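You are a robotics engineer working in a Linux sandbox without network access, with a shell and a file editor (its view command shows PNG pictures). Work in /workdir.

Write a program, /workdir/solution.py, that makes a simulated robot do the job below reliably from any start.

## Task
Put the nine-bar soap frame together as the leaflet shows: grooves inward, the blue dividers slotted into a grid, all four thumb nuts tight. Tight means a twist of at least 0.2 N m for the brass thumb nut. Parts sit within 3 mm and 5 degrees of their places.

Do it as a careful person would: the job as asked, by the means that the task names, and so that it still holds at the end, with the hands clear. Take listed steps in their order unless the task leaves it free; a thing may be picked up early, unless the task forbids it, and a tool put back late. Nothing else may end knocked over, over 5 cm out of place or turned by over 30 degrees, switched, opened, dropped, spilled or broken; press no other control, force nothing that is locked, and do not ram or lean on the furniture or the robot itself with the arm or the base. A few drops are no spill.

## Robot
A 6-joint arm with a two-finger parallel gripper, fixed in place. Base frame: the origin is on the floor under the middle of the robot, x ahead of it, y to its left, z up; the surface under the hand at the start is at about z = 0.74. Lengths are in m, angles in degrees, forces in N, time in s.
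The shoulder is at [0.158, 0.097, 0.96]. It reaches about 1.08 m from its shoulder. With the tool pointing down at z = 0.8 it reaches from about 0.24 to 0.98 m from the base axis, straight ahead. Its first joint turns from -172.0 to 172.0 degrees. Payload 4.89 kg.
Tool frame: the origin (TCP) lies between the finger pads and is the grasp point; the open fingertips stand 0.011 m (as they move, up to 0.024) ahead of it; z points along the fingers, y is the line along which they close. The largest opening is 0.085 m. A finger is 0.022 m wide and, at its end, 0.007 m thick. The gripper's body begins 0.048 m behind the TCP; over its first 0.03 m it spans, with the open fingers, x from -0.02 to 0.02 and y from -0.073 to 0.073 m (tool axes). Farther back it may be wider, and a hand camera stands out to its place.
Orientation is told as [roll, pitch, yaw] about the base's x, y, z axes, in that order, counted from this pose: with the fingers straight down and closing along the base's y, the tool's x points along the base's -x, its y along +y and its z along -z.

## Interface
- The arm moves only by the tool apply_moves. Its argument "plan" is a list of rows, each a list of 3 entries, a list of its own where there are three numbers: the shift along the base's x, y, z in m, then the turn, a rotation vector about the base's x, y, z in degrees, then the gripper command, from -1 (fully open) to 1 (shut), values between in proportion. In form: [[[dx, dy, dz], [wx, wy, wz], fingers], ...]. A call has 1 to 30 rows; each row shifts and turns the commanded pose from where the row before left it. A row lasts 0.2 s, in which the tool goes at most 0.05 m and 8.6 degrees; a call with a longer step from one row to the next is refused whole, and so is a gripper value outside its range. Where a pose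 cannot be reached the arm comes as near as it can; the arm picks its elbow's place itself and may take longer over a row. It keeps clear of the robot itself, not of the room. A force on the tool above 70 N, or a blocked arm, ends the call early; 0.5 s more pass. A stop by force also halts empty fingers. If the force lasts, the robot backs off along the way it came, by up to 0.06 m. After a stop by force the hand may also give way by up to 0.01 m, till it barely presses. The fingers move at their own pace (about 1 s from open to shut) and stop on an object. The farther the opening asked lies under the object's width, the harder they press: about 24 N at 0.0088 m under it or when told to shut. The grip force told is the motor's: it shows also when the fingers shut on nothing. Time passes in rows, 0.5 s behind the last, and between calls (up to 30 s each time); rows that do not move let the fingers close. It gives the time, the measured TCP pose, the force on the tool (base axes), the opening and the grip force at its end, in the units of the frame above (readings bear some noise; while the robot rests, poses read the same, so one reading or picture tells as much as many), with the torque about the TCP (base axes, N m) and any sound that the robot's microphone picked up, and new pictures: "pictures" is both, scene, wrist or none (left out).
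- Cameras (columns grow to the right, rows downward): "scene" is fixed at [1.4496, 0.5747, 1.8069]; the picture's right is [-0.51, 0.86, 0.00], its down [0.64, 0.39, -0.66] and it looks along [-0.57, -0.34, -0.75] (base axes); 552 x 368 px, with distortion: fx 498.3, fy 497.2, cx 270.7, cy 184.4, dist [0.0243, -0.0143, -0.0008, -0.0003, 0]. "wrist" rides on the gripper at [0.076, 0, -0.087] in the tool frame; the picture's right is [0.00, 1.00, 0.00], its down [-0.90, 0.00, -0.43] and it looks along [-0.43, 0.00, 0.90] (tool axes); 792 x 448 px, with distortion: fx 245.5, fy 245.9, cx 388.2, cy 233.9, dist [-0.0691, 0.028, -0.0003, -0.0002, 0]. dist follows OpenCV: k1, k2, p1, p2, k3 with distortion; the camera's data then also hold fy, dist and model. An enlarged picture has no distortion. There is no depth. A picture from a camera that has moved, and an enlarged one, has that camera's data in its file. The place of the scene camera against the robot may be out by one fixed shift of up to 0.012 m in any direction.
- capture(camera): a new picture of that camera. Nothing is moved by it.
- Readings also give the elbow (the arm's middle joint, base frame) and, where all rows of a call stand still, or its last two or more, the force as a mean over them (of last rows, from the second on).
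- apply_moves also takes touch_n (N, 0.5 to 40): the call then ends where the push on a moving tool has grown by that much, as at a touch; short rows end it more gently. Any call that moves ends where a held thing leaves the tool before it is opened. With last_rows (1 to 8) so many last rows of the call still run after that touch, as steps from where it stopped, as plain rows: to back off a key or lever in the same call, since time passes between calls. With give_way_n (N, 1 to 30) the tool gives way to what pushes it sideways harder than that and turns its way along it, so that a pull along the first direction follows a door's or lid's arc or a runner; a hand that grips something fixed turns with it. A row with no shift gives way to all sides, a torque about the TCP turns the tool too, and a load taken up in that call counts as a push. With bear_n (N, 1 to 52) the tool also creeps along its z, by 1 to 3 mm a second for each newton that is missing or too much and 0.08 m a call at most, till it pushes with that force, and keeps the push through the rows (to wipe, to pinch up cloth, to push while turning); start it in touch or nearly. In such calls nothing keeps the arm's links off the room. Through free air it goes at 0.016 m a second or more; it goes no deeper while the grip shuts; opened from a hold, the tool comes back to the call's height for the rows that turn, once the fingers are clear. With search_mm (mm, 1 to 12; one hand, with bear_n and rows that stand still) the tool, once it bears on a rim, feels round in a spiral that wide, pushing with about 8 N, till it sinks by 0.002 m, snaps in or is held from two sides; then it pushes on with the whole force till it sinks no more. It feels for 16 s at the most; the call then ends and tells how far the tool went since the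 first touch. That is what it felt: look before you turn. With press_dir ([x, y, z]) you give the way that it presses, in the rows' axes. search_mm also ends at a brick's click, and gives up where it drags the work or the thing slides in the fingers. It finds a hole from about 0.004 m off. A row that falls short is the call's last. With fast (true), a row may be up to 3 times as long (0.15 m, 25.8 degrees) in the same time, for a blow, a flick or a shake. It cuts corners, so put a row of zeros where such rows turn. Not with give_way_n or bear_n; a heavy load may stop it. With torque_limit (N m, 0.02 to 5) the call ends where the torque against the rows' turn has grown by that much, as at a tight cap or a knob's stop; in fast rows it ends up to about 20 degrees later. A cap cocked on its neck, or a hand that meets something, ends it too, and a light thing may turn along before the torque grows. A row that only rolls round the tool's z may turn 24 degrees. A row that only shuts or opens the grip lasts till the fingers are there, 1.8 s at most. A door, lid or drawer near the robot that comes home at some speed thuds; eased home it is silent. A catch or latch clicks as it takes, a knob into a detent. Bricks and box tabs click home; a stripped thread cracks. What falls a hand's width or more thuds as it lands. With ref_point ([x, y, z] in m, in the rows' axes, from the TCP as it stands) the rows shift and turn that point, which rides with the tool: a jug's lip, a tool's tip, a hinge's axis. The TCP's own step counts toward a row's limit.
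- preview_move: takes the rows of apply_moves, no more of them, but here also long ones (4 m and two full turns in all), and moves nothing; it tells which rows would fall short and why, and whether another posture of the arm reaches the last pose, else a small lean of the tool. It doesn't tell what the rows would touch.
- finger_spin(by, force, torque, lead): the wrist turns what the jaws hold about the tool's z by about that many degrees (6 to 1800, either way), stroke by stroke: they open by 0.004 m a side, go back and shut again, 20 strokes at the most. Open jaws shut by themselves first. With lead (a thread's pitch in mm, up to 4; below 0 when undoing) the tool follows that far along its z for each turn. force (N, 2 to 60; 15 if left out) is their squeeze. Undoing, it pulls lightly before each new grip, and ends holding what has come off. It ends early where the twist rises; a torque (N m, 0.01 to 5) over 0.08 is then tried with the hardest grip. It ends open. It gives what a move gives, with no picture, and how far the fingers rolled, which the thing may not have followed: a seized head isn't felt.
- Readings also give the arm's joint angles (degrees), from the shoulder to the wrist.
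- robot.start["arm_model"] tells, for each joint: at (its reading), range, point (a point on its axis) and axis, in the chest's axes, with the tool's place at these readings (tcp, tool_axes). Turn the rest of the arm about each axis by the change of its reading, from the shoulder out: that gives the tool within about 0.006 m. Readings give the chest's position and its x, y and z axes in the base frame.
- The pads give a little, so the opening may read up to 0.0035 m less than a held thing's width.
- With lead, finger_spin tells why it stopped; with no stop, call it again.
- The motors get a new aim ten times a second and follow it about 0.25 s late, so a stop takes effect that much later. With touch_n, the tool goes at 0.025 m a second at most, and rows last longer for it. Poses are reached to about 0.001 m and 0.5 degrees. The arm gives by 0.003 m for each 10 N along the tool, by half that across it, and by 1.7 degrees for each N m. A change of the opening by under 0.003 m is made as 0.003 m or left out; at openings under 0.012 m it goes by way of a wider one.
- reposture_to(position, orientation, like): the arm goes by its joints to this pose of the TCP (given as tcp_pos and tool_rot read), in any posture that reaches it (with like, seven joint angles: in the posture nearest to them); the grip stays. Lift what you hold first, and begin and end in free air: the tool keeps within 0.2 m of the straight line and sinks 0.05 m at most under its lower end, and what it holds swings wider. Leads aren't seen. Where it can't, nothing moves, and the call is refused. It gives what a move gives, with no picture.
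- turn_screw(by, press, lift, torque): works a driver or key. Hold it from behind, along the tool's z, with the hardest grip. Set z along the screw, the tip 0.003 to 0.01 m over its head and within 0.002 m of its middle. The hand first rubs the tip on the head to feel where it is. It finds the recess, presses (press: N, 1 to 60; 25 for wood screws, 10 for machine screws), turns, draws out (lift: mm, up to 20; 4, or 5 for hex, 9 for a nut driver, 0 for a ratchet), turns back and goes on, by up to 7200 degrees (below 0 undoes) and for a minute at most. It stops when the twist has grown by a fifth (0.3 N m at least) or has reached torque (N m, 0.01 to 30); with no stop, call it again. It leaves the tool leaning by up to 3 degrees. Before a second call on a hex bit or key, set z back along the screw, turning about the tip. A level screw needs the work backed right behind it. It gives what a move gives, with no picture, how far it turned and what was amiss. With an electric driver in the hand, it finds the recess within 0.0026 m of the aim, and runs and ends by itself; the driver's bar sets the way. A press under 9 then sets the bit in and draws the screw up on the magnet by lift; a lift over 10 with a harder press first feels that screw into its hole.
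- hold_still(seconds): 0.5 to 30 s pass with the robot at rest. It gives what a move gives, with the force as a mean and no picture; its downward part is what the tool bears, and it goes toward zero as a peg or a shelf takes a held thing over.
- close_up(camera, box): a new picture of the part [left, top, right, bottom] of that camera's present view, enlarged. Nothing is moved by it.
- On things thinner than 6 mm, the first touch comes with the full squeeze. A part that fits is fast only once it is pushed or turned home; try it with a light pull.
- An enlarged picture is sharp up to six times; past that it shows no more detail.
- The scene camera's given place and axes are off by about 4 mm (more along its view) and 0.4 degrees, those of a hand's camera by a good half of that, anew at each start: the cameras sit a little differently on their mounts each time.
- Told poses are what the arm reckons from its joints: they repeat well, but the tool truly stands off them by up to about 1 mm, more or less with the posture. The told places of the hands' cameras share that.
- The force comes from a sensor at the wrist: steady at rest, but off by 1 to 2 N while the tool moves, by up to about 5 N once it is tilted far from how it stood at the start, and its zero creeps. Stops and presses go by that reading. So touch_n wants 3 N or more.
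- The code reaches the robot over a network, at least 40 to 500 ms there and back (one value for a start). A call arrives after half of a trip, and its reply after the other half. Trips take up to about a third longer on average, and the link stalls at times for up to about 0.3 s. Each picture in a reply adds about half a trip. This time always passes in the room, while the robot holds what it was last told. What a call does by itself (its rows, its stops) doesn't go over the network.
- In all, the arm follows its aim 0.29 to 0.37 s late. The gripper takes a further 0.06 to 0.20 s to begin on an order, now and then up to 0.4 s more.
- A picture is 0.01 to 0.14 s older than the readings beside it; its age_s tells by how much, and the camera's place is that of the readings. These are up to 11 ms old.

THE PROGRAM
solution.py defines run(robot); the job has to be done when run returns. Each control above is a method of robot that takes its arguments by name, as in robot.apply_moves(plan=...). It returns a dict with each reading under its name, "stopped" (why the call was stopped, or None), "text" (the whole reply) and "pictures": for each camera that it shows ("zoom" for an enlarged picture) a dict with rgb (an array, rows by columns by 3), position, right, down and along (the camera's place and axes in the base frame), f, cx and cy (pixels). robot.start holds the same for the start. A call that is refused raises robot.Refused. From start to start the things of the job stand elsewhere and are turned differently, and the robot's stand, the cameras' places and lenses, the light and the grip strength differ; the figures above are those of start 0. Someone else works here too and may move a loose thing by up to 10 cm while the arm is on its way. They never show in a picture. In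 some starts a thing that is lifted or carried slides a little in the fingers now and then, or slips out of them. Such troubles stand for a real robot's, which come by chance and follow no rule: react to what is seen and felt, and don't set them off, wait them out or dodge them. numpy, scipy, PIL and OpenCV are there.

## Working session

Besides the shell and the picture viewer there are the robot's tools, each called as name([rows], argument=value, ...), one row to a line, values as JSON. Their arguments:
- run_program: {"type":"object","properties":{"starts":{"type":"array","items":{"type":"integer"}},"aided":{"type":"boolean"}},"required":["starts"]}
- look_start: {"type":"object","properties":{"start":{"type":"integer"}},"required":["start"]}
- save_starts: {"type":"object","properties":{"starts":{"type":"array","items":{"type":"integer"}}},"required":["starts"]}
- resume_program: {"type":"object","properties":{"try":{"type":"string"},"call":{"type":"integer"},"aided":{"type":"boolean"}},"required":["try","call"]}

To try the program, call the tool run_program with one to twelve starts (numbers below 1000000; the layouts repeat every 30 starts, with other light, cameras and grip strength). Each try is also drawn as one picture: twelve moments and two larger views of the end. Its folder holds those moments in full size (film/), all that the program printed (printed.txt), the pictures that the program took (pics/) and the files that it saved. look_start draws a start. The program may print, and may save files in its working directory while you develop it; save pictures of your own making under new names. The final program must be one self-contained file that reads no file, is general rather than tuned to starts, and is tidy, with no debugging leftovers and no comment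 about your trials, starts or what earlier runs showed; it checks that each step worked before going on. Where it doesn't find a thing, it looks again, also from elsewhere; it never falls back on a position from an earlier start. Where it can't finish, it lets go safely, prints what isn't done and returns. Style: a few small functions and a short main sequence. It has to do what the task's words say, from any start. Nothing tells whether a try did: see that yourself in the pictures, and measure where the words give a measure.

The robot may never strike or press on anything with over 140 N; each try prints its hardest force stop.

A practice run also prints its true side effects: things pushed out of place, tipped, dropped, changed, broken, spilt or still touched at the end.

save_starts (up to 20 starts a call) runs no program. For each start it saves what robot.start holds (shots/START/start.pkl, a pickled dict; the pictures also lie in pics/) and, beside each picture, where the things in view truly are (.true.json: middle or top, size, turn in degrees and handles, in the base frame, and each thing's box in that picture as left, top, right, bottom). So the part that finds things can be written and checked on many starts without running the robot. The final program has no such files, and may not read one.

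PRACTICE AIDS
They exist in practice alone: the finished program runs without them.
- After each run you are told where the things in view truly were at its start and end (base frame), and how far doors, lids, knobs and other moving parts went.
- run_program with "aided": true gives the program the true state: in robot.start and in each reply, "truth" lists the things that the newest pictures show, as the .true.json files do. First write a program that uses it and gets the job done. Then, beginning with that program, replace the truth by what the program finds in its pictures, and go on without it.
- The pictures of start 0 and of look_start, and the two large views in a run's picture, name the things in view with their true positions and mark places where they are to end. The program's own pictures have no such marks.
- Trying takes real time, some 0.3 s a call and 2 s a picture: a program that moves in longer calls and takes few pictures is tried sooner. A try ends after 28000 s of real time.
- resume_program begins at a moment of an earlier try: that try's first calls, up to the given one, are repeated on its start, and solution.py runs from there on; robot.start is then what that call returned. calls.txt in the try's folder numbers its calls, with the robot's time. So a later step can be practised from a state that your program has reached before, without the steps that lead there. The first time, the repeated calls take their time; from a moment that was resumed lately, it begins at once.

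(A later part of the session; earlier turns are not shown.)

```bash
cd /workdir/dev; cat p8_job.py; cat x_log.py
```

```text
# ---------------------------------------------------------------- taking a part

def descend(arm, distance, step, touch, sway=0.0):
    """Lowers the tool till it has gone this far or touches, circling by sway. Returns how far it went."""
    start = arm.tool[2, 3]
    first = arm.tool  #DBG
    drops = np.linspace(0, max(distance, 0), int(max(distance, 0) / step) + 2)[1:]
    poses = [moved(arm.aim, (sway * np.cos(k), sway * np.sin(k), -drop)) for k, drop in enumerate(drops)]
    arm.follow(poses + 2 * [moved(arm.aim, -drops[-1] * UP)], touch_n=touch)
    note('  descend %.1f of %.1f' % ((start - arm.tool[2, 3]) / MM, distance / MM), arm.reply['stopped'] and arm.reply['stopped'][:18], arm.reply['ft_force'], arm.reply['wrist_torque'], change_of(inverse(first) @ arm.tool))  #DBG
    return start - arm.tool[2, 3]


def holds(arm, part):
    return -4 < arm.width / MM - part.shape.size[1] < 2.5 and arm.width > 1 * MM


def check_hold(bench):
    if not holds(bench.arm, bench.held):
        raise Trouble(f"the {bench.held.shape.name} is no longer in the hand")


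def measure_grip(bench):
    """Fits the held part to the hand's picture. Returns how far it had turned in the fingers, in degrees.

    One picture tells how far a part has slid out of the fingers, but its slant only if it is a long wall.
    """
    check_hold(bench)
    arm, part = bench.arm, bench.held
    before, top = part.grip, carry(part.grip, Part(part.shape, np.eye(4)).corners(0, (0, -15)))
    view = bench.eye.look(carry(arm.tool, np.maximum(top, (-0.02, -1, -1))))
    tool, best = bench.eye.tool_in(view), MATCH
    slants = (0, -4, 4, -8, 8) if part.shape is LONG_WALL else (0,)
    for sink, slant in product((0, 6), slants):
        trial = Part(part.shape, tool @ pose((0, 0, sink * MM), (0, slant, 0)) @ before)
        match = fit([view], [trial], (0.3, 1, 5, 0.3, 3 if part.shape is LONG_WALL else 0.05, 0.5), 4 * MM).mean()
        if match > best:
            best, part.grip = match, inverse(tool) @ trial.pose
        if best > 0.85:
            break
    note('grip', round(best, 2), change_of(inverse(before) @ part.grip), 'now', place_of(part.grip) / MM, 'width %.1f' % (arm.width / MM))  #DBG
    return tilt_of(inverse(before) @ part.grip)


def aligned(grip, shape):
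    """The pose in the tool's frame that shut fingers give a part: centred, and flat between the pads."""
    if shape is NUT:
        up = unit(grip[:3, 2] * (1, 0, 1))
        along = unit(np.cross((0, -1, 0), up))
    else:
        along = unit(grip[:3, 0] * (1, 0, 1))
        up = np.cross(along, (0, np.sign(grip[1, 1]), 0))
    matrix = pose(place_of(grip) * (1, 0, 1))
    matrix[:3, :3] = np.column_stack([along, np.cross(up, along), up])
    return matrix


def ways_to_seat(bench, shape, grip):
    """The free seats at which the arm can hold a part so gripped, each with the grip as it applies."""
    turns = (0,) if shape in WALLS else (0, 180) if shape in DIVIDERS else range(0, 360, 15)
    ways = []
    for seat, turn in product(bench.free_seats(shape), turns):
        turned = grip @ level(0, 0, 0, turn)
        postures = [bench.arm.posture(moved(bench.base.pose @ seat, rise * UP) @ inverse(turned))
                    for rise in (0, (shape.entry + 20) * MM)]
        if all(posture.is_possible() for posture in postures):
            ways.append((abs(postures[0].roll), seat, turned))
    return [way[1:] for way in sorted(ways, key=lambda way: way[0])]


def plan(bench, part):
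    """The price and the best grasp for a loose part. One that the arm can't bring to a seat is second choice."""
    def surcharge(grasp):
        grip = aligned(inverse(grasp.stage(1, 0)[0]) @ grasp.rolled(1) @ part.pose, part.shape)
        return 0 if ways_to_seat(bench, part.shape, grip) else 12

    return best_grasp(bench.arm, grasps_of(part), bench.obstacles(but=part), surcharge)


def look_again(bench, part, grasp):
    """Follows a loose part in a new picture, and the grasp with it."""
    before = part.pose
    match = best_way_round([bench.look(part.corners(15))], part, bench.boxes(but=part))
    note('approach', part.shape.name, (grasp.along, grasp.tip, grasp.rake), 'room %.0f cost %.0f' % (grasp.room, grasp.cost), round(match, 2), show(part.pose), change_of(inverse(before) @ part.pose)[[0, 1, 5]])  #DBG
    if match < MATCH:
        raise Trouble(f"the {part.shape.name} is no longer where it was seen")
    turn = wrapped(yaw_of(part.pose) - yaw_of(before), 180) * (part.shape is not NUT)
    grasp.box = Box(level(*place_of(part.pose), turn) @ pose(-place_of(before)) @ grasp.box.pose, grasp.box.half)


def close_on(arm, grasp):
    """Shuts the fingers, after the roll that a tipped grasp needs."""
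    if grasp.tip:
        shares = np.linspace(0, 1, int(abs(grasp.tip) / 2.5) + 2)
        arm.follow(*zip(*(grasp.stage(share, 2) for share in (0, 0, *shares, 1, 1))))
        note('  rolled', arm.width, arm.reply['ft_force'], arm.reply['stopped'])  #DBG
    arm.set_opening(0)
    note('  closed', arm.width, arm.reply['gripper_force'], arm.reply['ft_force'], arm.reply['wrist_torque'])  #DBG


def take(bench, part, grasp):
    """Brings the open hand round a loose part, shuts it there and lifts."""
    arm = bench.arm
    tool, arm.opening = grasp.stage()
    bench.travel(backed(tool, LIFT))
    look_again(bench, part, grasp)
    arm.settle(backed(grasp.stage()[0], 0.045), (0.6, 0.3, 1.0, 0.3, 0.3, 0.2))
    try:
        if arm.move(backed(arm.aim, -0.045), step=4 * MM, touch_n=6):
            raise Trouble(f"the fingers met something on their way to the {part.shape.name}")
        look_again(bench, part, grasp)
        close_on(arm, grasp)
        if not holds(arm, part):
            raise Trouble(f"the fingers did not get hold of the {part.shape.name}")
    except Trouble:
        arm.set_opening(grasp.stage()[1])
        arm.move(backed(arm.aim, LIFT), step=0.01)
        raise
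    part.home, part.grip = part.pose, aligned(inverse(arm.tool) @ grasp.rolled(1) @ part.pose, part.shape)
    bench.loose.remove(part)
    bench.held = part
    arm.rise_to(arm.aim[2, 3] + LIFT, step=0.01)
    note('  lifted', arm.width, arm.reply['stopped'], arm.reply['ft_force'], arm.reply['wrist_torque'])  #DBG
    measure_grip(bench)


def pick(bench, shape):
    """Takes the loose part of this shape that is easiest to get at."""
    if not bench.waiting(shape):
        bench.take_stock(bench.overview())
    plans = [(*plan(bench, part), part) for part in bench.waiting(shape)]
    _, grasp, part = min(plans, key=lambda plan: plan[0], default=(0, None, None))
    if not grasp:
        raise Trouble(f"no {shape.name} is to be seen within reach")
    take(bench, part, grasp)


def let_go(bench):
    arm, part = bench.arm, bench.held
    arm.set_opening((part.shape.size[1] + 11) * MM)
    arm.move(backed(arm.aim, 0.04), step=0.01)
    bench.held = None


def set_down(bench):
    """Stands a held wall on the base, at best so that it can be taken either way round; other parts where they were."""
    arm, part, obstacles = bench.arm, bench.held, bench.obstacles()
    spots = [part.home]
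    if part.shape in WALLS:
        spots = [bench.base.pose @ level(0, 0, part.shape.size[2] * MM, yaw) for yaw in (15, -15, 165, -165)]
    price, tool = min(((tightness(arm, [(tool, (part.shape.size[1] + 11) * MM)], obstacles)
                        + abs(abs(arm.posture(tool).roll) - 90) / 50, tool)
                       for tool in (spot @ inverse(part.grip) for spot in spots)), key=lambda choice: choice[0])
    if price == np.inf:
        raise Trouble(f"there is no room to set the {part.shape.name} down")
    bench.travel(moved(tool, 0.015 * UP))
    descend(arm, 0.03, 1 * MM, 5)
    check_hold(bench)
    part.pose = tool @ part.grip
    let_go(bench)
    bench.loose.append(part)


# ---------------------------------------------------------------- fitting a part

def level_in_hand(bench):
    """Presses the held divider on top of a wall, which sets it square in the fingers."""
    arm, part = bench.arm, bench.held
    height = part.shape.size[2] * MM
    spots = [wall.pose @ level(0, -2 * MM, height, yaw) for wall in bench.fitted for yaw in (0, 180)
             if wall.shape in WALLS and wall.shape.size[0] > part.shape.size[0]]
    spot = max(spots, key=lambda spot: arm.posture(moved(spot, 0.07 * UP) @ inverse(part.grip)).ease())
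    bench.travel(moved(spot, 0.07 * UP) @ inverse(part.grip))
    descend(arm, 0.085, 1.5 * MM, 7)
    check_hold(bench)
    part.grip = inverse(arm.tool) @ spot
    note('levelled', place_of(part.grip) / MM)  #DBG
    measure_grip(bench)


def hover(bench, seat, height):
    """Holds the part exactly this high over its seat."""
    arm, part = bench.arm, bench.held

    def tool_at(rise):
        return moved(bench.seat_pose(part.shape, seat), rise * UP) @ inverse(part.grip)

    bench.travel(arm.within_reach(tool_at(height + 0.045)))
    if bench.refit_frame([bench.look(bench.frame_points())]).max() < MATCH:
        raise Trouble("the frame is no longer where it was seen")
    arm.move(tool_at(height + 0.012), step=0.01)
    measure_grip(bench)
    arm.settle(tool_at(height))


def lower_wall(bench, seat, sway):
    """Lowers the held wall into its seat, unless it catches. Tells whether it went in."""
    arm, shape = bench.arm, bench.held.shape
    depth = (shape.entry + 5) * MM
    hover(bench, seat, depth)
    gone = descend(arm, 11 * MM, 0.5 * MM if sway else 1 * MM, 8 if sway else 4, sway)
    if gone < 9 * MM or measure_grip(bench) > 1.5:
        return False
    gone += descend(arm, depth - gone - 5 * MM, 2.5 * MM, 8)
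    gone += descend(arm, depth - gone + 2 * MM, 1 * MM, 5)
    if shape is END_WALL and gone < depth - 9 * MM:
        return False
    if gone < depth - 2 * MM:
        arm.press(10)
    return True


def lower_divider(bench, seat, sway):
    """Lowers the held divider into its seat. One that catches turns in the fingers and stops short."""
    arm, depth = bench.arm, (bench.held.shape.entry + 10) * MM
    hover(bench, seat, depth)
    gone = descend(arm, depth - 40 * MM, 0.7 * MM if sway else 1.5 * MM, 8, sway)
    gone += descend(arm, depth - gone - 10 * MM, 2.5 * MM, 8)
    gone += descend(arm, depth - gone + 4 * MM, 1 * MM, 6)
    return gone > depth - 9 * MM


def lower_nut(bench, seat, sway):
    """Lowers the held nut over its stud, onto the start of the thread. Tells whether it got there."""
    depth = (NUT.entry + 5 - THREAD) * MM
    hover(bench, seat, depth + THREAD * MM)
    return descend(bench.arm, depth + 2 * MM, 0.5 * MM if sway else 1 * MM, 5, sway) > depth - 2.5 * MM


def draw_within_reach(bench):
    """Slides the frame nearer, by the end wall in the hand, if the arm could not stand over all the studs."""
    arm = bench.arm
    over_studs = [hand_down(carry(bench.base.pose @ seat, 0.045 * UP), 0) for seat in NUT.seats]
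    shortfall = 10 * MM - min(arm.posture(tool).slack for tool in over_studs)
    if shortfall > 0:
        along, start = bench.base.pose[:3, 0], place_of(arm.tool)
        way = np.sign(along @ (arm.shoulder - start)) * (1.1 * shortfall + 3 * MM)
        arm.move(moved(arm.aim, way * along), step=2 * MM)
        note('dragged', shortfall, place_of(arm.tool) - start, arm.reply['ft_force'], arm.reply['stopped'])  #DBG
        motion = pose((place_of(arm.tool) - start) * (1, 1, 0))
        bench.shift_frame(motion)
        bench.held.pose = motion @ bench.held.pose


def screw_down(bench, nut):
    """Runs a nut that stands on its stud down the thread, till it is tight."""
    arm, top = bench.arm, place_of(nut.pose)
    yaw = arm.posture(hand_down(top, 0)).swing + 75
    arm.opening = 0.04
    bench.travel(hand_down(top + 0.045 * UP, yaw))
    seen = Part(NUT, moved(nut.pose, THREAD * MM / 2 * UP))
    match = fit([bench.look(seen.corners(15))], [seen], (0.5, 0.5, 4, 1, 1, 0.01), 5 * MM).mean()
    note('on stud', round(match, 2), change_of(inverse(nut.pose) @ seen.pose))  #DBG
    if match < MATCH:
        bench.fitted.remove(nut)
        raise Trouble("a thumb nut is not on its stud")
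    for height in (18, 15, 14, 14, 14):
        arm.settle(hand_down(top + height * MM * UP, yaw), (0.4, 0.4, 1.0, 0.3, 0.3, 5))
        nut.tight = arm.spin(TIGHT) >= TIGHT_ENOUGH
        if nut.tight or arm.width < 0.03:
            break
    arm.set_opening(0.04)
    arm.move(moved(arm.aim, 0.04 * UP), step=0.01)
    if not nut.tight:
        raise Trouble("a thumb nut does not get tight")


def is_plain(part):
    """Tells whether a held wall is gripped square and near its middle."""
    x, _, z = place_of(part.grip) / MM
    return abs(x) < 20 and -16 < z < 4 and tilt_of(part.grip) < 4


def get_ready(bench, shape):
    """Gets a part into the hand so that it can be fitted, and returns its seat.

    One that is awkwardly held is set down and taken anew.
    """
    for _ in range(4):
        if not bench.held:
            pick(bench, shape)
        part = bench.held
        ways = ways_to_seat(bench, shape, part.grip)
        if ways and (shape not in WALLS or is_plain(part)):
            seat, part.grip = ways[0]
            return seat
        set_down(bench)
    raise Trouble(f"no good grip on the {shape.name}")


def install(bench, shape):
    """Takes a part and fits it. Where it catches, it is squared in the hand and felt in, circling ever wider."""
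    arm = bench.arm
    lower = lower_wall if shape in WALLS else lower_divider if shape in DIVIDERS else lower_nut
    for sway in (0, 1.0, 1.5, 2.0):
        seat = get_ready(bench, shape)
        went_in = lower(bench, seat, sway * MM)
        check_hold(bench)
        if went_in:
            break
        arm.rise_to(LOW_LOOK_Z + 0.03, step=0.005)
        level_in_hand(bench) if shape in DIVIDERS else set_down(bench)
    else:
        raise Trouble(f"the {shape.name} does not go into its place")
    part = bench.held
    part.seat, part.pose = seat, bench.seat_pose(shape, seat)
    if shape is END_WALL:
        draw_within_reach(bench)
    let_go(bench)
    bench.fitted.append(part)
    if shape is NUT:
        screw_down(bench, part)


# ---------------------------------------------------------------- checking the work

def sits_home(bench, part, views):
    """Tells whether the views show a fitted part down in its seat."""
    seen = Part(part.shape, part.pose)
    match = fit(views, [seen], ANY_WAY, 4 * MM, bench.boxes(but=part))
    ends = carry(inverse(bench.base.pose @ part.seat) @ seen.pose, Part(part.shape, np.eye(4)).corners(0))
    note('check', part.shape.name, match, change_of(inverse(bench.base.pose @ part.seat) @ seen.pose), ends[:, 2] / MM)  #DBG
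    return match.min() > MATCH and ends[:, 2].max() < 2 * MM


def press_home(bench, part):
    """Presses on both ends of a fitted wall or divider. Tells whether they are felt at the height of the seat."""
    arm, heights = bench.arm, []
    arm.opening = 0
    for side in (-1, 1):
        spot = carry(bench.base.pose @ part.seat, (side * 0.36 * part.shape.size[0] * MM, 0, 0))
        swing = arm.posture(hand_down(spot, 0)).swing
        tool = hand_down(spot + fingertip(0) * MM * UP, swing + wrapped(yaw_of(part.pose) + 90 - swing, 180))
        bench.travel(moved(tool, 0.05 * UP))
        descend(arm, 0.06, 2 * MM, 15)
        heights.append(arm.tool[2, 3] - tool[2, 3])
    note('pressed', part.shape.name, np.array(heights) / MM)  #DBG
    return np.abs(heights).max() < 2.5 * MM


def inspect(bench):
    """Looks at the frame from both sides, and sets right what does not sit home."""
    bench.arm.opening = 0
    views = bench.looks_from([(0.05, 0.03, 90), (-0.05, -0.03, -90)], 0.96, bench.frame_points())
    bench.find_frame(views)
    for part in list(bench.fitted):
        if part.shape is NUT and not (sits_home(bench, part, views) and part.tight):
            screw_down(bench, part)
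        elif part.shape is not NUT and not (sits_home(bench, part, views) or press_home(bench, part)):
            bench.fitted.remove(part)
            raise Trouble(f"a {part.shape.name} does not sit in its place")


def start_afresh(bench):
    """After a trouble: looks anew where the frame and the loose parts stand."""
    if bench.held and not holds(bench.arm, bench.held):
        bench.held = None
    views = bench.overview()
    bench.find_frame(views)
    bench.take_stock(views)


def complete(bench, shape):
    """One step of the leaflet: fits all parts of this shape and checks them."""
    for attempt in range(6):
        try:
            if attempt:
                start_afresh(bench)
            while bench.free_seats(shape):
                install(bench, shape)
            return inspect(bench)
        except Trouble as trouble:
            print("Trouble:", trouble)
            note('TROUBLE', trouble)  #DBG
    raise Trouble(f"the {shape.name}s are not all in place")


def withdraw(bench):
    """Puts down what the hand still holds, and takes the hand up and out of the way."""
    if bench.held and holds(bench.arm, bench.held):
        try:
            set_down(bench)
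        except Trouble as trouble:
            print("Trouble:", trouble)
    bench.arm.rise_to(1.0)


def run(robot):
    bench = Bench(robot)
    steps = list(KIT)
    try:
        bench.survey()
        while steps:
            complete(bench, steps[0])
            del steps[0]
        print("The frame is together, and all four thumb nuts are tight.")
    except (Trouble, robot.Refused) as trouble:
        print(f"Stopped: {trouble}. Not done: the", ", ".join(f"{shape.name}s" for shape in steps))
    withdraw(bench)
import time as _time
np.set_printoptions(precision=2, suppress=True, linewidth=200, legacy='1.25')
_log = open('log.txt', 'w'); _calls = open('replies.txt', 'w'); _n = [0]
def note(*a): print('[%d]' % _n[0], *a, file=_log, flush=True)
def show(T): return '%s yaw %.2f' % (np.round(place_of(T) * 1000, 1), yaw_of(T))
class _Logged:
    def __init__(self, robot):
        self._r = robot; self.start = robot.start; self.Refused = robot.Refused; self._last = robot.start; self._known = []; self._truth(robot.start, True)
    def _truth(self, r, quiet=False):
        th = r.get('truth')
        if not th: return
        th = th if isinstance(th, list) else th['things']; l = self._last
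        R = Rotation.from_euler('xyz', l['tool_rot'], degrees=True).as_matrix() @ np.diag([-1, 1, -1])
        for t in th:
            c = np.array(t['centre']); rel = (c - l['tcp_pos']) @ R * 1000
            if l['gripper_force'] > 5 and l['grip_width'] > .001 and np.linalg.norm(rel) < 70 and abs(rel[1]) < 4 and 'base' not in t['name']:
                note('  TRUE held', t['name'], 'top', np.round(rel - (0, 0, t['size'][2] * 500), 0), 'tilt', t['tilt'], 'tool', l['tool_rot'], 'z', t['foot_top_z'])
            elif not any(k[0] == t['name'] and np.linalg.norm(k[1] - c) < .003 for k in self._known):
                self._known.append((t['name'], c))
                if not quiet: note('  TRUE new', t['name'], t['centre'], t['yaw'], 'tilt', t['tilt'], t['foot_top_z'])
    def __getattr__(self, name):
        def call(**k):
            r = getattr(self._r, name)(**k); _n[0] += 1
            print('[%d]' % _n[0], name, {a: b for a, b in k.items() if a != 'plan'}, len(k.get('plan', ())), 'cpu %.0f' % _time.process_time(), r['text'].replace('\n', ' | '), file=_calls, flush=True)
            if 'tcp_pos' in r: self._last = r
            if r.get('stopped') and 'as much as was asked' not in r['stopped'] and name != 'finger_spin': note('STOP', r['stopped'][:160], r.get('tcp_pos'), r.get('grip_width'))
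            if 'sound' in r['text'].lower() or 'thud' in r['text']: note('SOUND', [x for x in r['text'].split('\n') if 'sound' in x.lower() or 'thud' in x])
            self._truth(r)
            return r
        return call
_run = run
def run(robot): _run(_Logged(robot))
```

```bash
cd /workdir; ls /tmp/dev_bak* ; ls runs | tail -30; diff /tmp/dev_bak_1030/p6_plan.py dev/p6_plan.py | head -150; cat dev/fake.py; cat dev/drops.py; cat dev/t10.py; cat dev/lib.py; cat dev/x_drop.py
```

```text
/tmp/dev_bak_0800:
base0.npy
build.py
lib.py
mount0.npy
p1_geom.py
p2_shapes.py
p3_vision.py
p4_arm.py
p5_cam.py
p6_plan.py
p7_bench.py
p8_job.py
pic.py
t1.py
t2.py
t3.py
t4.py
t5.py
t6.py
t7.py
t8.py
t9.py
x_log.py
x_q.py
x_survey.py

/tmp/dev_bak_1030:
base0.npy
build.py
fake.py
lib.py
mount0.npy
p1_geom.py
p2_shapes.py
p3_vision.py
p4_arm.py
p5_cam.py
p6_plan.py
p7_bench.py
p8_job.py
pic.py
t1.py
t2.py
t3.py
t4.py
t5.py
t6.py
t7.py
t8.py
t9.py
x_log.py
x_q.py
x_survey.py

/tmp/dev_bak_ctx5a:
base0.npy
build.py
fake.py
lib.py
mount0.npy
p1_geom.py
p2_shapes.py
p3_vision.py
p4_arm.py
p5_cam.py
p6_plan.py
p7_bench.py
p8_job.py
pic.py
t1.py
t2.py
t3.py
t4.py
t5.py
t6.py
t7.py
t8.py
t9.py
x_log.py
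x_q.py
x_survey.py
020_start0
020_start16
020_start2
020_start3
021_start16
022_start0
023_start0
023_start1
023_start10
023_start12
023_start16
023_start18
023_start2
023_start27
023_start3
023_start6
023_start7
023_start9
024_start0
024_start1
024_start12
024_start16
024_start18
024_start19
024_start2
024_start25
024_start27
024_start3
024_start6
024_start9
3d2
< GRASP_DEPTH = {LONG_WALL: 10, END_WALL: 10, LONG_DIVIDER: 8, SHORT_DIVIDER: 8, NUT: -12}
4a4
> PAD = 11  # mm: half the width of a finger
16c16
<     finger = through([(11, gap, tip), (11, gap + 7, tip), (11, gap + 13, tip - 37), (20, gap + 31, tip - 48),
---
>     finger = through([(PAD, gap, tip), (PAD, gap + 7, tip), (PAD, gap + 13, tip - 37), (20, gap + 31, tip - 48),
22,27c22,23
< @dataclass
< class Grasp:
<     """The tool's pose and opening for taking a part, and how far it is from a plain grasp."""
<     tool: np.ndarray
<     opening: float
<     cost: float
---
> def backed(tool, distance):
>     return tool @ pose((0, 0, -distance))
29,30d24
<     def backed(self, distance):
<         return self.tool @ pose((0, 0, -distance))
31a26,28
> @dataclass
> class Grasp:
>     """Takes a block from its top by its y sides: shifted along it, leant across it by tip and along it by rake.
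33,36c30
< def grasp_of(part, yaw, along=0, tip=0, rake=0):
<     """The grasp from above, shifted along the part, leant across it by tip and along it by rake.
< 
<     A tipped grasp hooks the part's upper edge, and the closing fingers tip the part over into line.
---
>     A tipped grasp hooks the block's upper edge, and rolls the block over its foot into line with the fingers.
38,49c32,54
<     half, angle = part.shape.size[1] / 2, np.radians(abs(tip))
<     depth = GRASP_DEPTH[part.shape] - 0.4 * abs(tip) - 0.2 * abs(rake)
<     aside = 0.25 * abs(tip)
<     gap = max(half + aside + 6, (2 * half + 4 + (22 + depth) * np.sin(angle)) / np.cos(angle) - half - aside)
<     side = np.sign(tip)
<     hand = (level(0, 0, 0, yaw) @ pose((along * MM, side * half * MM, 0), (tip, 0, 0))
<             @ pose((0, -side * (half + aside) * MM, -depth * MM), (0, rake, 0)) @ POINTING_DOWN)
<     note_choice = (yaw, along, tip, rake)  #DBG
<     grasp = Grasp(part.pose @ hand, 2 * gap * MM, abs(tip) + 0.7 * abs(rake) + 0.2 * abs(along))  #DBG
<     grasp.choice = note_choice  #DBG
<     return grasp  #DBG
<     return Grasp(part.pose @ hand, 2 * gap * MM, abs(tip) + 0.7 * abs(rake) + 0.2 * abs(along))
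---
>     box: Box
>     along: float = 0
>     tip: float = 0
>     rake: float = 0
> 
>     def effort(self):
>         return abs(self.tip) + 0.7 * abs(self.rake) + 0.2 * abs(self.along)
> 
>     def rolled(self, share):
>         """How the block has moved when this share of the roll is done."""
>         foot = self.box.pose @ pose(self.box.half * (0, -np.sign(self.tip), -1))
>         return foot @ pose(turn=(share * self.tip, 0, 0)) @ inverse(foot)
> 
>     def stage(self, share=0.0, play=6.0):
>         """The tool's pose and opening when this share of the roll is done, with this play (mm) at each finger."""
>         _, width, height = 2 * self.box.half / MM
>         side, slant, depth = np.copysign(1, self.tip), self.tip * (1 - share), min(32, height - 4)
>         (cos_slant, cos_rake), (sin_slant, sin_rake) = (np.abs(f(np.radians([slant, self.rake]))) for f in (np.cos, np.sin))
>         gap = ((width + play) * cos_slant + depth * sin_slant + play) / 2
>         on_side = pose(np.array([self.along, -side * (width / 2 + play), height / 2 - depth]) * MM, (slant, 0, 0))
>         pads = pose(np.array([0, side * gap, PAD * (cos_rake + sin_rake)]) * MM, (0, self.rake, 0)) @ POINTING_DOWN
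>         tool = self.rolled(share) @ self.box.pose @ on_side @ backed(pads, (fingertip(gap - play) - PAD) * MM)
>         return tool, 2 * gap * MM
52a58
>     box = part.box()
54,56c60,63
<         choices = product(range(0, 360, 15), [0], [0], range(-35, 36, 5))
<     elif part.shape in WALLS:
<         choices = product((0, 180), range(-45, 46, 15), range(-44, 45, 4), range(-30, 31, 6))
---
>         return [Grasp(Box(box.pose @ level(0, 0, 0, yaw), box.half), rake=rake)
>                 for yaw, rake in product(range(0, 360, 15), range(-35, 36, 5))]
>     if part.shape in WALLS:
>         choices = product(range(-45, 46, 15), range(-44, 45, 4), range(-30, 31, 6))
58,59c65,66
<         choices = product((0, 180), [-15 if part.shape is LONG_DIVIDER else 0], [0], range(-21, 22, 3))
<     return [grasp_of(part, *choice) for choice in choices]
---
>         choices = product([-15 if part.shape is LONG_DIVIDER else 0], [0], range(-21, 22, 3))
>     return [Grasp(box, *choice) for box, choice in product((box, box.turned((0, 0, 180))), choices)]
68a76,85
> def tightness(arm, stages, obstacles):
>     """The price of coming in to the first of these poses with their openings, and going through the others."""
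>     stages = [*stages, *((backed(stages[0][0], distance), stages[0][1]) for distance in (0.03, LIFT))]
>     if not all(arm.posture(tool).is_possible() for tool, _ in stages):
>         return np.inf
>     room = min(clearance(arm, *stage, obstacles) for stage in stages) / MM
>     tightness.room = room  #DBG
>     return 0.5 * max(12 - room, 0) + 10 * max(6 - room, 0)
> 
> 
70,73c87,90
<     """The cheapest grasp that the arm reaches, with its surcharge and a price on tight spots, or None."""
<     best, least = None, np.inf
<     for grasp in sorted(grasps, key=lambda grasp: grasp.cost):
<         if grasp.cost >= least:
---
>     """The price of the cheapest grasp that the arm reaches, with its surcharge, and that grasp."""
>     least, best = np.inf, None
>     for grasp in sorted(grasps, key=Grasp.effort):
>         if grasp.effort() >= least:
75,82c92,96
<         tools = [grasp.backed(distance) for distance in (0, 0.03, LIFT)]
<         if all(arm.posture(tool).is_possible() for tool in tools):
<             room = min(clearance(arm, tool, grasp.opening, obstacles) for tool in tools) / MM
<             grasp.cost += surcharge(grasp.tool) + 0.5 * max(12 - room, 0) + 10 * max(6 - room, 0)
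<             if grasp.cost < least:
<                 best, least = grasp, grasp.cost
<                 best.room = room  #DBG
<     return best
---
>         price = grasp.effort() + tightness(arm, [grasp.stage(), grasp.stage(1, 2)], obstacles)
>         if price < least and (price := price + surcharge(grasp)) < least:
>             least, best = price, grasp
>             best.room, best.cost = tightness.room, price  #DBG
>     return least, best
import sys; sys.path.insert(0,'..')
import lib; from lib import *; from truthlib import *
from multiprocessing import Pool
NAMES={'long wall':LONG_WALL,'end wall':END_WALL,'long divider strip':LONG_DIVIDER,'short divider strip':SHORT_DIVIDER,'brass thumb nut':NUT,'frame base':BASE}
LEAF={1:(.759,-.294,173),4:(.789,-.287,173),6:(.788,-.346,-179),7:(.829,-.302,-176),9:(.884,-.478,180)}
class Fake:
    class Refused(Exception): pass
    def __init__(s,k):
        s.start=start(k); s.r=dict(s.start); s.T=Arm(s).tool; s.t=0; s.worst={}; s.bench=None; s.calls=0
    def reply(s,stopped=None,**k):
        s.calls+=1
        return dict(tcp_pos=place_of(s.T).copy(),tool_rot=Rotation.from_matrix((s.T@POINTING_DOWN)[:3,:3]).as_euler('xyz',degrees=True),grip_width=s.w,stopped=stopped,gripper_force=0,ft_force=0,wrist_torque=0,**k)
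    def rec(s,key,v,tag):
        if v<s.worst.get(key,(9,))[0]: s.worst[key]=(v,tag)
    def apply_moves(s,plan,**o):
        assert 1<=len(plan)<=30
        b=s.bench; fn=[f.name for f in __import__('traceback').extract_stack()]; tag=[f for f in fn if f in('approach','pick','hover','set_down','inspect','screw_down','survey','press_home','level_in_hand','lower_wall','lower_divider','lower_nut','let_go','withdraw','start_afresh','complete')][-1]
        for sh,tu,g in plan:
            assert np.linalg.norm(sh)<=.05 and np.linalg.norm(tu)<=8.6,(sh,tu)
            s.T=moved(s.T,sh,tu); s.t+=.2
            s.w=.0425*(1-g)
            if g==1 and (b.held or tag=='pick'): s.w=(b.held.shape if b.held else s.shape).size[1]*MM
            p=b.arm.posture(s.T); s.rec('slack',p.slack,tag); s.rec('roll',(172-abs(p.roll))/1000,tag)
            pts=carry(s.T,hand_points(s.w))
            if s.leaf:
                s.rec('leaf',s.leaf.distance(pts).min(),tag); s.rec('leaflink',s.leaf.distance(p.links).min()-LINK_RADIUS,tag)
            if b.held:
                h=Part(b.held.shape,s.T@b.held.grip); hp=h.corners(0,(0,-h.shape.size[2])); hp=np.vstack([through([hp[i],hp[j]],.01) for i,j in((1,5),(3,7),(1,3),(5,7))])
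                if s.leaf: s.rec('leafheld',s.leaf.distance(hp).min(),tag+' '+h.shape.name)
                for o_ in b.loose: s.rec('held-loose',o_.box().distance(hp).min(),tag+' '+h.shape.name)
                if 'travel' in fn:
                    for o_ in b.fitted: s.rec('held-fitted',o_.box().distance(hp).min(),tag+' '+h.shape.name)
            if 'travel' in fn:
                for o_ in b.loose+b.fitted: s.rec('hand',o_.box().distance(pts).min(),tag)
        s.t+=.9
        return s.reply()
    def finger_spin(s,**k): s.w=.039; s.w=.039; return s.reply('rose to the torque asked',**{'fingers rolled':0,'strokes':0})
    def capture(s,camera): return s.start
    def close_up(s,camera,box):
        assert box[2]>box[0] and box[3]>box[1] and min(box)>=0 and box[2]<=792 and box[3]<=448,box
        c=s.T@s.bench.eye.seat; s.t+=.3
        return {'pictures':{'zoom':dict(rgb=np.zeros((8,8,3)),position=c[:3,3],right=c[:3,0],down=c[:3,1],along=c[:3,2],f=300,cx=4,cy=4)}}
def job(k):
    th=things(k); R=Fake(k); out=[]
    def parts(shape): return [Part(shape,level(*t['centre'][:2],TABLE_Z+shape.rest*MM,t['yaw'])) for t in th if NAMES.get(t['name']) is shape]
    L=[(*t['centre'][:2],t['yaw']) for t in th if t['name']=='leaflet'] or ([LEAF[k]] if k in LEAF else [])
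    face=pose(turn=(LEAFLET_SLOPE,0,0))@pose((0,LEAFLET.size[1]*MM/2,0))
    leaf=[Part(LEAFLET,level(x,y,TABLE_Z,yaw)@pose((0,-.0965,0))@face) for x,y,yaw in L]; R.leaf=leaf[0].box() if leaf else None
    lib.fit=lib.match_of=lambda *a,**k:np.ones(2); lib.mottle=lambda *a:0; lib.find_leaflet=lambda *a:leaf; lib.soap_points=lambda *a:np.zeros((0,3))
    lib.search=lambda views,shape,*a,**k:[(1,p) for p in parts(shape)]
    def note(*a):
        if a[0]=='approach' and (n.append(0) or len(n)%2): out.append('%s%s'%(a[1][0]+a[1].split()[1][0],'' if not any(a[2]) or 'div' in a[1] and not a[2][2] else str(a[2]).replace(' ','')+a[3].replace('room ','r').replace(' cost ','c')))
        if a[0] in('dragged','TROUBLE','  high'): out.append(str(a[:2]))
    n=[]
    lib.note=note; lib.print=lambda *a:None if 'together' in a[0] else out.append(' '.join(map(str,a))[:80])
    B=lib.Bench; pk=lib.pick
    def bench(r): R.bench=B(r); R.w=.03; return R.bench
    def pick(b,shape): R.shape=shape; pk(b,shape)
    lib.Bench=bench; lib.pick=pick
    try: lib.run(R)
    finally: lib.Bench=B; lib.pick=pk
    return '%d t=%.0f n=%d %s\n      %s'%(k,R.t,R.calls,' '.join(out),' '.join('%s %.0f(%s)'%(a,v/MM,t) for a,(v,t) in R.worst.items() if v<{'slack':.003,'roll':.002}.get(a,.008)))
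if __name__=='__main__':
    for o in Pool(2).imap(job,[int(a) for a in sys.argv[1:]] or range(30)): print(o.rstrip(),flush=True)
from lib import *
import pickle
SH={s.name:s for s in (*KIT,BASE,LEAFLET,HOLDER)}
def unpack(d):
    v=View.__new__(View); v.image=d['image'].astype(np.float32); v.told=d['told']; v.mount=d['mount']; v.focal=d['focal']; v.centre=d['centre']; v.lens=np.zeros(5); v.blockers=[Box(*b) for b in d['blockers']]; return v
def mk(ps): return [Part(SH[n],p,seat=None if s is None else SH[n].seats[s]) for n,p,s in ps]
def drop(key,run='024'):
    s,k=key.split(':'); d=pickle.load(open(f'/workdir/runs/{run}_start{s}/drop{k}.pkl','rb'))
    for n in ('wide','near','close'): d[n]=[unpack(x) for x in d[n]]
    for n in ('frame','loose','leaflet','holder'): d[n]=mk(d[n])
    d['shape']=SH[d['shape']]; d['key']=key; return d
def keys(run='024'): return sorted((re.sub(r'.*start(\d+)/drop(\d+).pkl',r'\1:\2',f) for f in glob.glob(f'/workdir/runs/{run}_start*/drop*.pkl')),key=lambda k:[int(x) for x in k.split(':')])
def label(im,t):
    im=np.ascontiguousarray(im.astype(np.uint8)); cv2.putText(im,t,(3,16),0,.55,(255,0,0),2); return im
def fitin(im,w,h):
    s=min(w/im.shape[1],h/im.shape[0]); return cv2.resize(im,None,fx=s,fy=s,interpolation=cv2.INTER_AREA)
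if __name__=='__main__':
    ims={True:[],False:[]}
    for k in keys():
        d=drop(k); v=(d['close'] or d['wide'])[len(d['close'] or d['wide'])//2]
        ims[d['shape'] is NUT].append(label(fitin(v.image,330,250) if d['shape'] is not NUT else fitin(v.image,260,160),k))
    savem(ims[False],'/workdir/pics/m1.png',5); savem(ims[True],'/workdir/pics/m2.png',6)
from drops import *
import time
from multiprocessing import Pool
def is_possible(part,known):
    pts=part.box().surface(.008)
    return pts[:,2].min()>TABLE_Z-4*MM and all(b.distance(pts).min()>-4*MM and part.box().distance(place_of(b.pose))>0 for b in known)
def job(a):
    k,kind=a; d=drop(k); shape=d['shape']; t=time.process_time(); views=d[kind]
    known=[p.box() for p in d['frame'][1:]+d['loose']+d['leaflet']]
    gs=bar_guesses(views,shape,d['at'],.2 if kind=='near' else .4,known)
    res=[]
    for g in gs[:10]:
        c0=contrast(views,shape,g.pose[None])[0]
        m=fit(views,[g],(5,5,5,8,4,4),5*MM,known+[d['frame'][0].box()])
        res.append((m.mean(),c0,contrast(views,shape,g.pose[None],1)[0],m,g,is_possible(g,known)))
    res.sort(key=lambda r:-r[0]-r[2]+5*(not r[5]))
    tr=[t for t in d['truth'].values() if shape.name in t['name']]
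    out=''
    best=res[0]; rest=[r for r in res if np.linalg.norm(r[4].middle()-best[4].middle())>.006][:1]
    for r in [best]+rest:
        g=r[4]; tt=min(tr,key=lambda t:np.linalg.norm(t['centre']-g.middle()))
        out+=' | %s c%.2f>%.2f %s err %s tilt %.0f/%d'%(r[3],r[1],r[2],'' if r[5] else 'IMP',np.round((g.middle()-tt['centre'])/MM).astype(int),np.degrees(np.arccos(g.pose[2,2])),tt['tilt'])
    return '%s %s %.0fs%s'%(k,shape.name,time.process_time()-t,out),label(fitin(overlay(views[1],[best[4]],known,sc=1,reach=1.3*MM),400,300),k)
if __name__=='__main__':
    import sys
    ks=sys.argv[2:] or [k for k in keys() if drop(k)['shape'] is not NUT and k!='6:3']
    ims=[]
    for o,im in Pool(2).imap(job,[(k,sys.argv[1]) for k in ks]): print(o,flush=True); ims.append(im)
    savem(ims,cols=5)
import glob,os
_d=os.path.dirname(os.path.abspath(__file__))
exec(''.join(open(f).read() for f in sorted(glob.glob(_d+'/p[0-9]*.py'))))
from pic import load,save,rect,ax
def overlay(view,parts,others=(),sc=2,reach=0.7*MM):
    im=cv2.resize(view.image.astype(np.uint8),None,fx=sc,fy=sc,interpolation=cv2.INTER_CUBIC)
    for p in parts:
        oth=[*others,*(o.box() for o in parts if o is not p)]
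        _,px,_=seen_edges(view,p,oth)
        if len(px)==0: continue
        m,w,*_=edge_equations(view,p,oth,reach)
        for q,ww in zip(px,w):
            cv2.circle(im,tuple(np.round(((q+.5)*sc-.5)*16).astype(int)),20,(0,255,0) if ww>.2 else (255,0,0),-1,cv2.LINE_AA,4)
    return im
def show(T): return '%s yaw %.2f rp %s'%(np.round(place_of(T)*1000,2),yaw_of(T),np.round(turn_of(level(0,0,0,-yaw_of(T))@T)[:2],2))
def rectv(v,T,axes,xr,yr,ppm,grid=5):
    xs=np.arange(xr[0],xr[1],1/ppm); ys=np.arange(yr[0],yr[1],1/ppm)
    P=carry(T,xs[None,:,None]*np.array(axes[0])/1000+ys[:,None,None]*np.array(axes[1])/1000)
    uv=v.pixels(P).astype(np.float32)
    im=cv2.remap(v.image.astype(np.uint8),uv[...,0],uv[...,1],cv2.INTER_CUBIC)
    for x in range(int(np.ceil(xr[0]/grid))*grid,int(xr[1]),grid):
        u=int(round((x-xr[0])*ppm)); cv2.line(im,(u,0),(u,8),(255,0,0),1); cv2.putText(im,str(x),(u-8,20),0,.35,(255,0,0),1)
    for y in range(int(np.ceil(yr[0]/grid))*grid,int(yr[1]),grid):
        u=int(round((y-yr[0])*ppm)); cv2.line(im,(0,u),(8,u),(255,0,0),1); cv2.putText(im,str(y),(10,u+4),0,.35,(255,0,0),1)
    return im
np.set_printoptions(precision=2,suppress=True,linewidth=200)
def note(*a): print(*a)
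SEAT=np.eye(4); SEAT[:3,:3]=Rotation.from_matrix(np.array([[0,1,0],[-.9,0,-.43],[-.43,0,.9]]).T).as_matrix(); SEAT[:3,3]=(.076,0,-.087)
def runviews(run,nums,opening=.03):
    fs=sorted(glob.glob(_d+f'/../runs/{run}/pics/*zoom.png'))
    vs=[View(load(fs[k])) for k in nums]
    for v in vs: v.blockers=hand_blocks(v.told@inverse(SEAT),opening)
    return vs
def savem(ims,path='/workdir/pics/m.png',cols=2):
    h=max(i.shape[0] for i in ims); w=max(i.shape[1] for i in ims); rows=-(-len(ims)//cols)
    out=np.zeros((rows*h,cols*w,3),np.uint8)
    for k,i in enumerate(ims): out[k//cols*h:k//cols*h+i.shape[0],k%cols*w:k%cols*w+i.shape[1]]=i
    cv2.imwrite(path,out[...,::-1])
import os, pickle
def _pack(v): return dict(image=v.image.astype(np.uint8), told=v.told, mount=v.mount, focal=v.focal, centre=v.centre, blockers=[(b.pose, b.half) for b in v.blockers])
def _parts(ps): return [(p.shape.name, p.pose, None if p.seat is None else [s is p.seat for s in p.shape.seats].index(True)) for p in ps]
def _drop(bench, shape, rng, k, spy):
    arm = bench.arm
    seat = get_ready(bench, shape); part = bench.held
    goal = arm.within_reach(moved(bench.seat_pose(shape, seat), (shape.entry * MM + 0.02) * UP) @ inverse(part.grip))
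    follow = arm.follow
    def cut(poses, **o):
        n = int(rng.integers(0, len(poses) - 1)); poses = (poses + 3 * poses[-1:])[:n + 3]
        follow(poses, n * [0] + 3 * [(shape.size[1] + 3) * MM]); return 'dropped'
    arm.follow = cut
    try: bench.travel(goal)
    except Trouble: pass
    del arm.follow
    arm.robot.hold_still(seconds=1.0)
    bench.held = None; at = place_of(arm.tool); arm.opening = 0
    arm.rise_to(OVER_LEAFLET_Z)
    swing = arm.posture(hand_down(at, 0)).swing
    out = dict(shape=shape.name, at=at, wide=[], near=[], close=[], truth={}, frame=_parts(bench.frame), loose=_parts(bench.loose), leaflet=_parts(bench.leaflet), holder=_parts(bench.holder), soap=bench.soap, shoulder=arm.shoulder)
    for yaw in (90, 0, -90):
        bench.travel(arm.within_reach(hand_down((*at[:2], OVER_LEAFLET_Z), swing + yaw)))
        out['wide'].append(_pack(bench.look()))
        for t in spy['truth']: out['truth'][t['name'], tuple(t['centre'])] = t
        new = [t for t in out['truth'].values() if shape.name in t['name'] and all(np.linalg.norm(np.array(t['centre']) - c) > .004 for c in spy['old'])
               and all(np.linalg.norm(np.array(t['centre'])[:2] - place_of(p.pose)[:2]) > .004 for p in bench.loose + bench.fitted)]
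        if shape is not NUT: out['near'].append(_pack(bench.look(np.array([(at[0] + x, at[1] + y, .76) for x in (-.2, .2) for y in (-.2, .2)]))))
        if new:
            c = np.array(new[0]['centre']); r = shape.size[0] * MM * .55 + .01
            out['close'].append(_pack(bench.look(np.array([c + (x, y, 0) for x in (-r, r) for y in (-r, r)]))))
    out['new'] = new
    spy['old'] += [np.array(t['centre']) for t in new]
    note('DROP', k, shape.name, 'at', at, [(t['centre'], t['yaw'], t['tilt'], t['foot_top_z']) for t in new])
    pickle.dump(out, open(f'drop{k}.pkl', 'wb'))
def run(robot):
    import re as _re
    s = int(_re.search(r'start(\d+)', os.getcwd())[1]) if 'start' in os.getcwd() else int(abs(robot.start['tcp_pos'][0]) * 1e4)
    note('cwd', os.getcwd(), s)
    robot = _Logged(robot); spy = dict(truth=[], old=[]); rng = np.random.default_rng(s + 5)
    tr = robot._truth
    def truth(r, quiet=False):
        th = r.get('truth')
        if th: spy['truth'] = th if isinstance(th, list) else th['things']
        tr(r, quiet)
    robot._truth = truth
    bench = Bench(robot); bench.survey()
    key = round(robot.start['tcp_pos'][0], 3)
    built = ROLES.get(key, 0); k = 0
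    for shape in KIT[:built]:
        try: complete(bench, shape)
        except Trouble as t: note('GAVE UP', t); return
    for shape in {0: KIT[:2], 1: KIT[1:2], 2: KIT[2:4], 3: KIT[3:4]}[built] + (NUT,):
        for _ in range(min(len(bench.waiting(shape)), 3)):
            try:
                if shape is not NUT and shape is not KIT[built]:
                    bench.seat_pose = lambda shape, seat: bench.base.pose @ seat
                _drop(bench, shape, rng, k, spy); k += 1
            except Trouble as t:
                note('TROUBLE', t); bench.held = None; bench.arm.set_opening(.04); bench.arm.rise_to(1.0)
                bench.loose = [p for p in bench.loose if p is not spy.get('p')]
ROLES = {0.458: 0, 0.374: 0, 0.465: 0, 0.373: 1, 0.436: 1, 0.457: 1, 0.551: 2, 0.483: 2, 0.524: 2, 0.544: 3, 0.571: 3, -0.057: 2}
```

```bash
cd /workdir/dev; cp -r /workdir/dev /tmp/dev_bak_ctx6; python3 drops.py; time python3 t10.py wide
```

```text
0:0 long wall 35s | [0.95 0.85] c0.75>0.83  err [0 0 1] tilt 8/8 | [0.88 0.92] c0.58>0.65  err [2 0 2] tilt 9/0
0:1 end wall 24s | [1. 1.] c0.87>0.90  err [-1  1  2] tilt 87/90 | [0.86 0.03] c0.44>0.48  err [-149   28   59] tilt 118/90
0:2 end wall 25s | [1. 1.] c0.85>0.86  err [0 1 1] tilt 93/90 | [0.98 1.  ] c0.67>0.71  err [-1 -1  2] tilt 92/90
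6:0 long wall 34s | [1. 1.] c0.85>0.87  err [1 0 1] tilt 87/90 | [0.82 0.2 ] c0.56>0.61  err [-4 63  3] tilt 87/90
6:1 long wall 32s | [1. 1.] c0.85>0.86  err [0 0 1] tilt 88/90 | [0.88 1.  ] c0.73>0.73  err [1 0 1] tilt 91/90
6:2 end wall 24s | [1. 1.] c0.89>0.89  err [0 1 2] tilt 86/90 | [0.98 0.45] c0.65>0.69  err [251  50  -8] tilt 91/90
9:0 long divider 32s | [1. 1.] c0.57>0.86  err [-10  -1   2] tilt 20/8 | [1.   0.89] c0.70>0.86  err [-13  -2   3] tilt 23/0
9:1 long divider 32s | [1.   0.93] c0.77>0.84  err [-13  -2   4] tilt 25/8 | [0.99 0.88] c0.77>0.80  err [-2  3  2] tilt 16/14
9:2 short divider 27s | [1.   0.92] c0.83>0.83  err [-13  -1   3] tilt 20/4 | [0.96 0.98] c0.71>0.77  err [-1  1  2] tilt 100/98
12:0 end wall 26s | [1.   0.82] c0.85>0.85  err [ 0 -1 -1] tilt 90/89 | [0.78 0.57] c0.46>0.44  err [-193  -78   -2] tilt 147/0
12:1 end wall 25s | [0.98 0.94] c0.83>0.86  err [ 1 -1  0] tilt 20/20 | [1.   0.89] c0.86>0.86  err [ 0 -1 -1] tilt 89/89
16:0 end wall 25s | [1. 1.] c0.87>0.87  err [-1  1  1] tilt 89/90 | [0.67 0.66] c0.47>0.42  err [   1 -152   -1] tilt 150/0
16:1 end wall 25s | [0.99 1.  ] c0.66>0.83  err [-1  0  1] tilt 89/90 | [0.99 0.91] c0.82>0.86  err [1 1 1] tilt 18/19
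18:0 long divider 31s | [0.61 1.  ] c0.65>0.77  err [ 1  2 -2] tilt 1/0 | [0.56 0.29] c0.47>0.51  err [39 29  1] tilt 11/0
18:1 short divider 27s | [1. 1.] c0.67>0.68  err [1 1 2] tilt 95/93 | [0.98 0.5 ] c0.63>0.25  err [16  5  2] tilt 27/0
19:0 long wall 36s | [0.88 0.91] c0.63>0.86  err [-2  0  1] tilt 4/0 | [0.76 0.22] c0.54>0.56  err [-7  2 17] tilt 150/0
19:1 long wall 36s | [0.98 1.  ] c0.88>0.88  err [0 0 1] tilt 88/90 | [0.9  0.89] c0.83>0.88  err [2 0 1] tilt 3/0
19:2 end wall 24s | [0.99 1.  ] c0.81>0.90  err [ 0 -1  1] tilt 88/90 | [0.94 0.35] c0.56>0.68  err [-236   76   14] tilt 152/90
19:3 end wall 24s | [1.   0.83] c0.83>0.88  err [ 0 -1  2] tilt 101/78 | [0.98 1.  ] c0.78>0.78  err [0 1 2] tilt 92/90
25:0 end wall 25s | [1. 1.] c0.85>0.87  err [1 0 0] tilt 90/90 | [1.   0.56] c0.47>0.41 IMP err [ 127 -143   -2] tilt 103/90
25:1 end wall 25s | [1. 1.] c0.86>0.90  err [1 0 1] tilt 89/90 | [0.99 1.  ] c0.82>0.81  err [2 0 2] tilt 90/90
27:0 long divider 31s | [1. 1.] c0.50>0.80  err [ 1 -2  0] tilt 15/14 | [0.51 0.14] c0.41>0.36 IMP err [ 271  203 -103] tilt 24/14
27:1 long divider 30s | [1. 1.] c0.84>0.88  err [ 1 -1  0] tilt 90/90 | [0.96 0.96] c0.72>0.77  err [1 6 1] tilt 16/14
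27:2 short divider 26s | [0.89 0.6 ] c0.64>0.65  err [14 -1  0] tilt 20/30 | [0.88 0.55] c0.66>0.64  err [ 9  4 -3] tilt 20/30
27:3 short divider 25s | [0.99 0.99] c0.77>0.78  err [1 0 0] tilt 82/81 | [0.8  0.62] c0.49>0.58  err [18 10 -3] tilt 22/34
real	6m3.174s
user	11m9.066s
sys	0m41.298s
```

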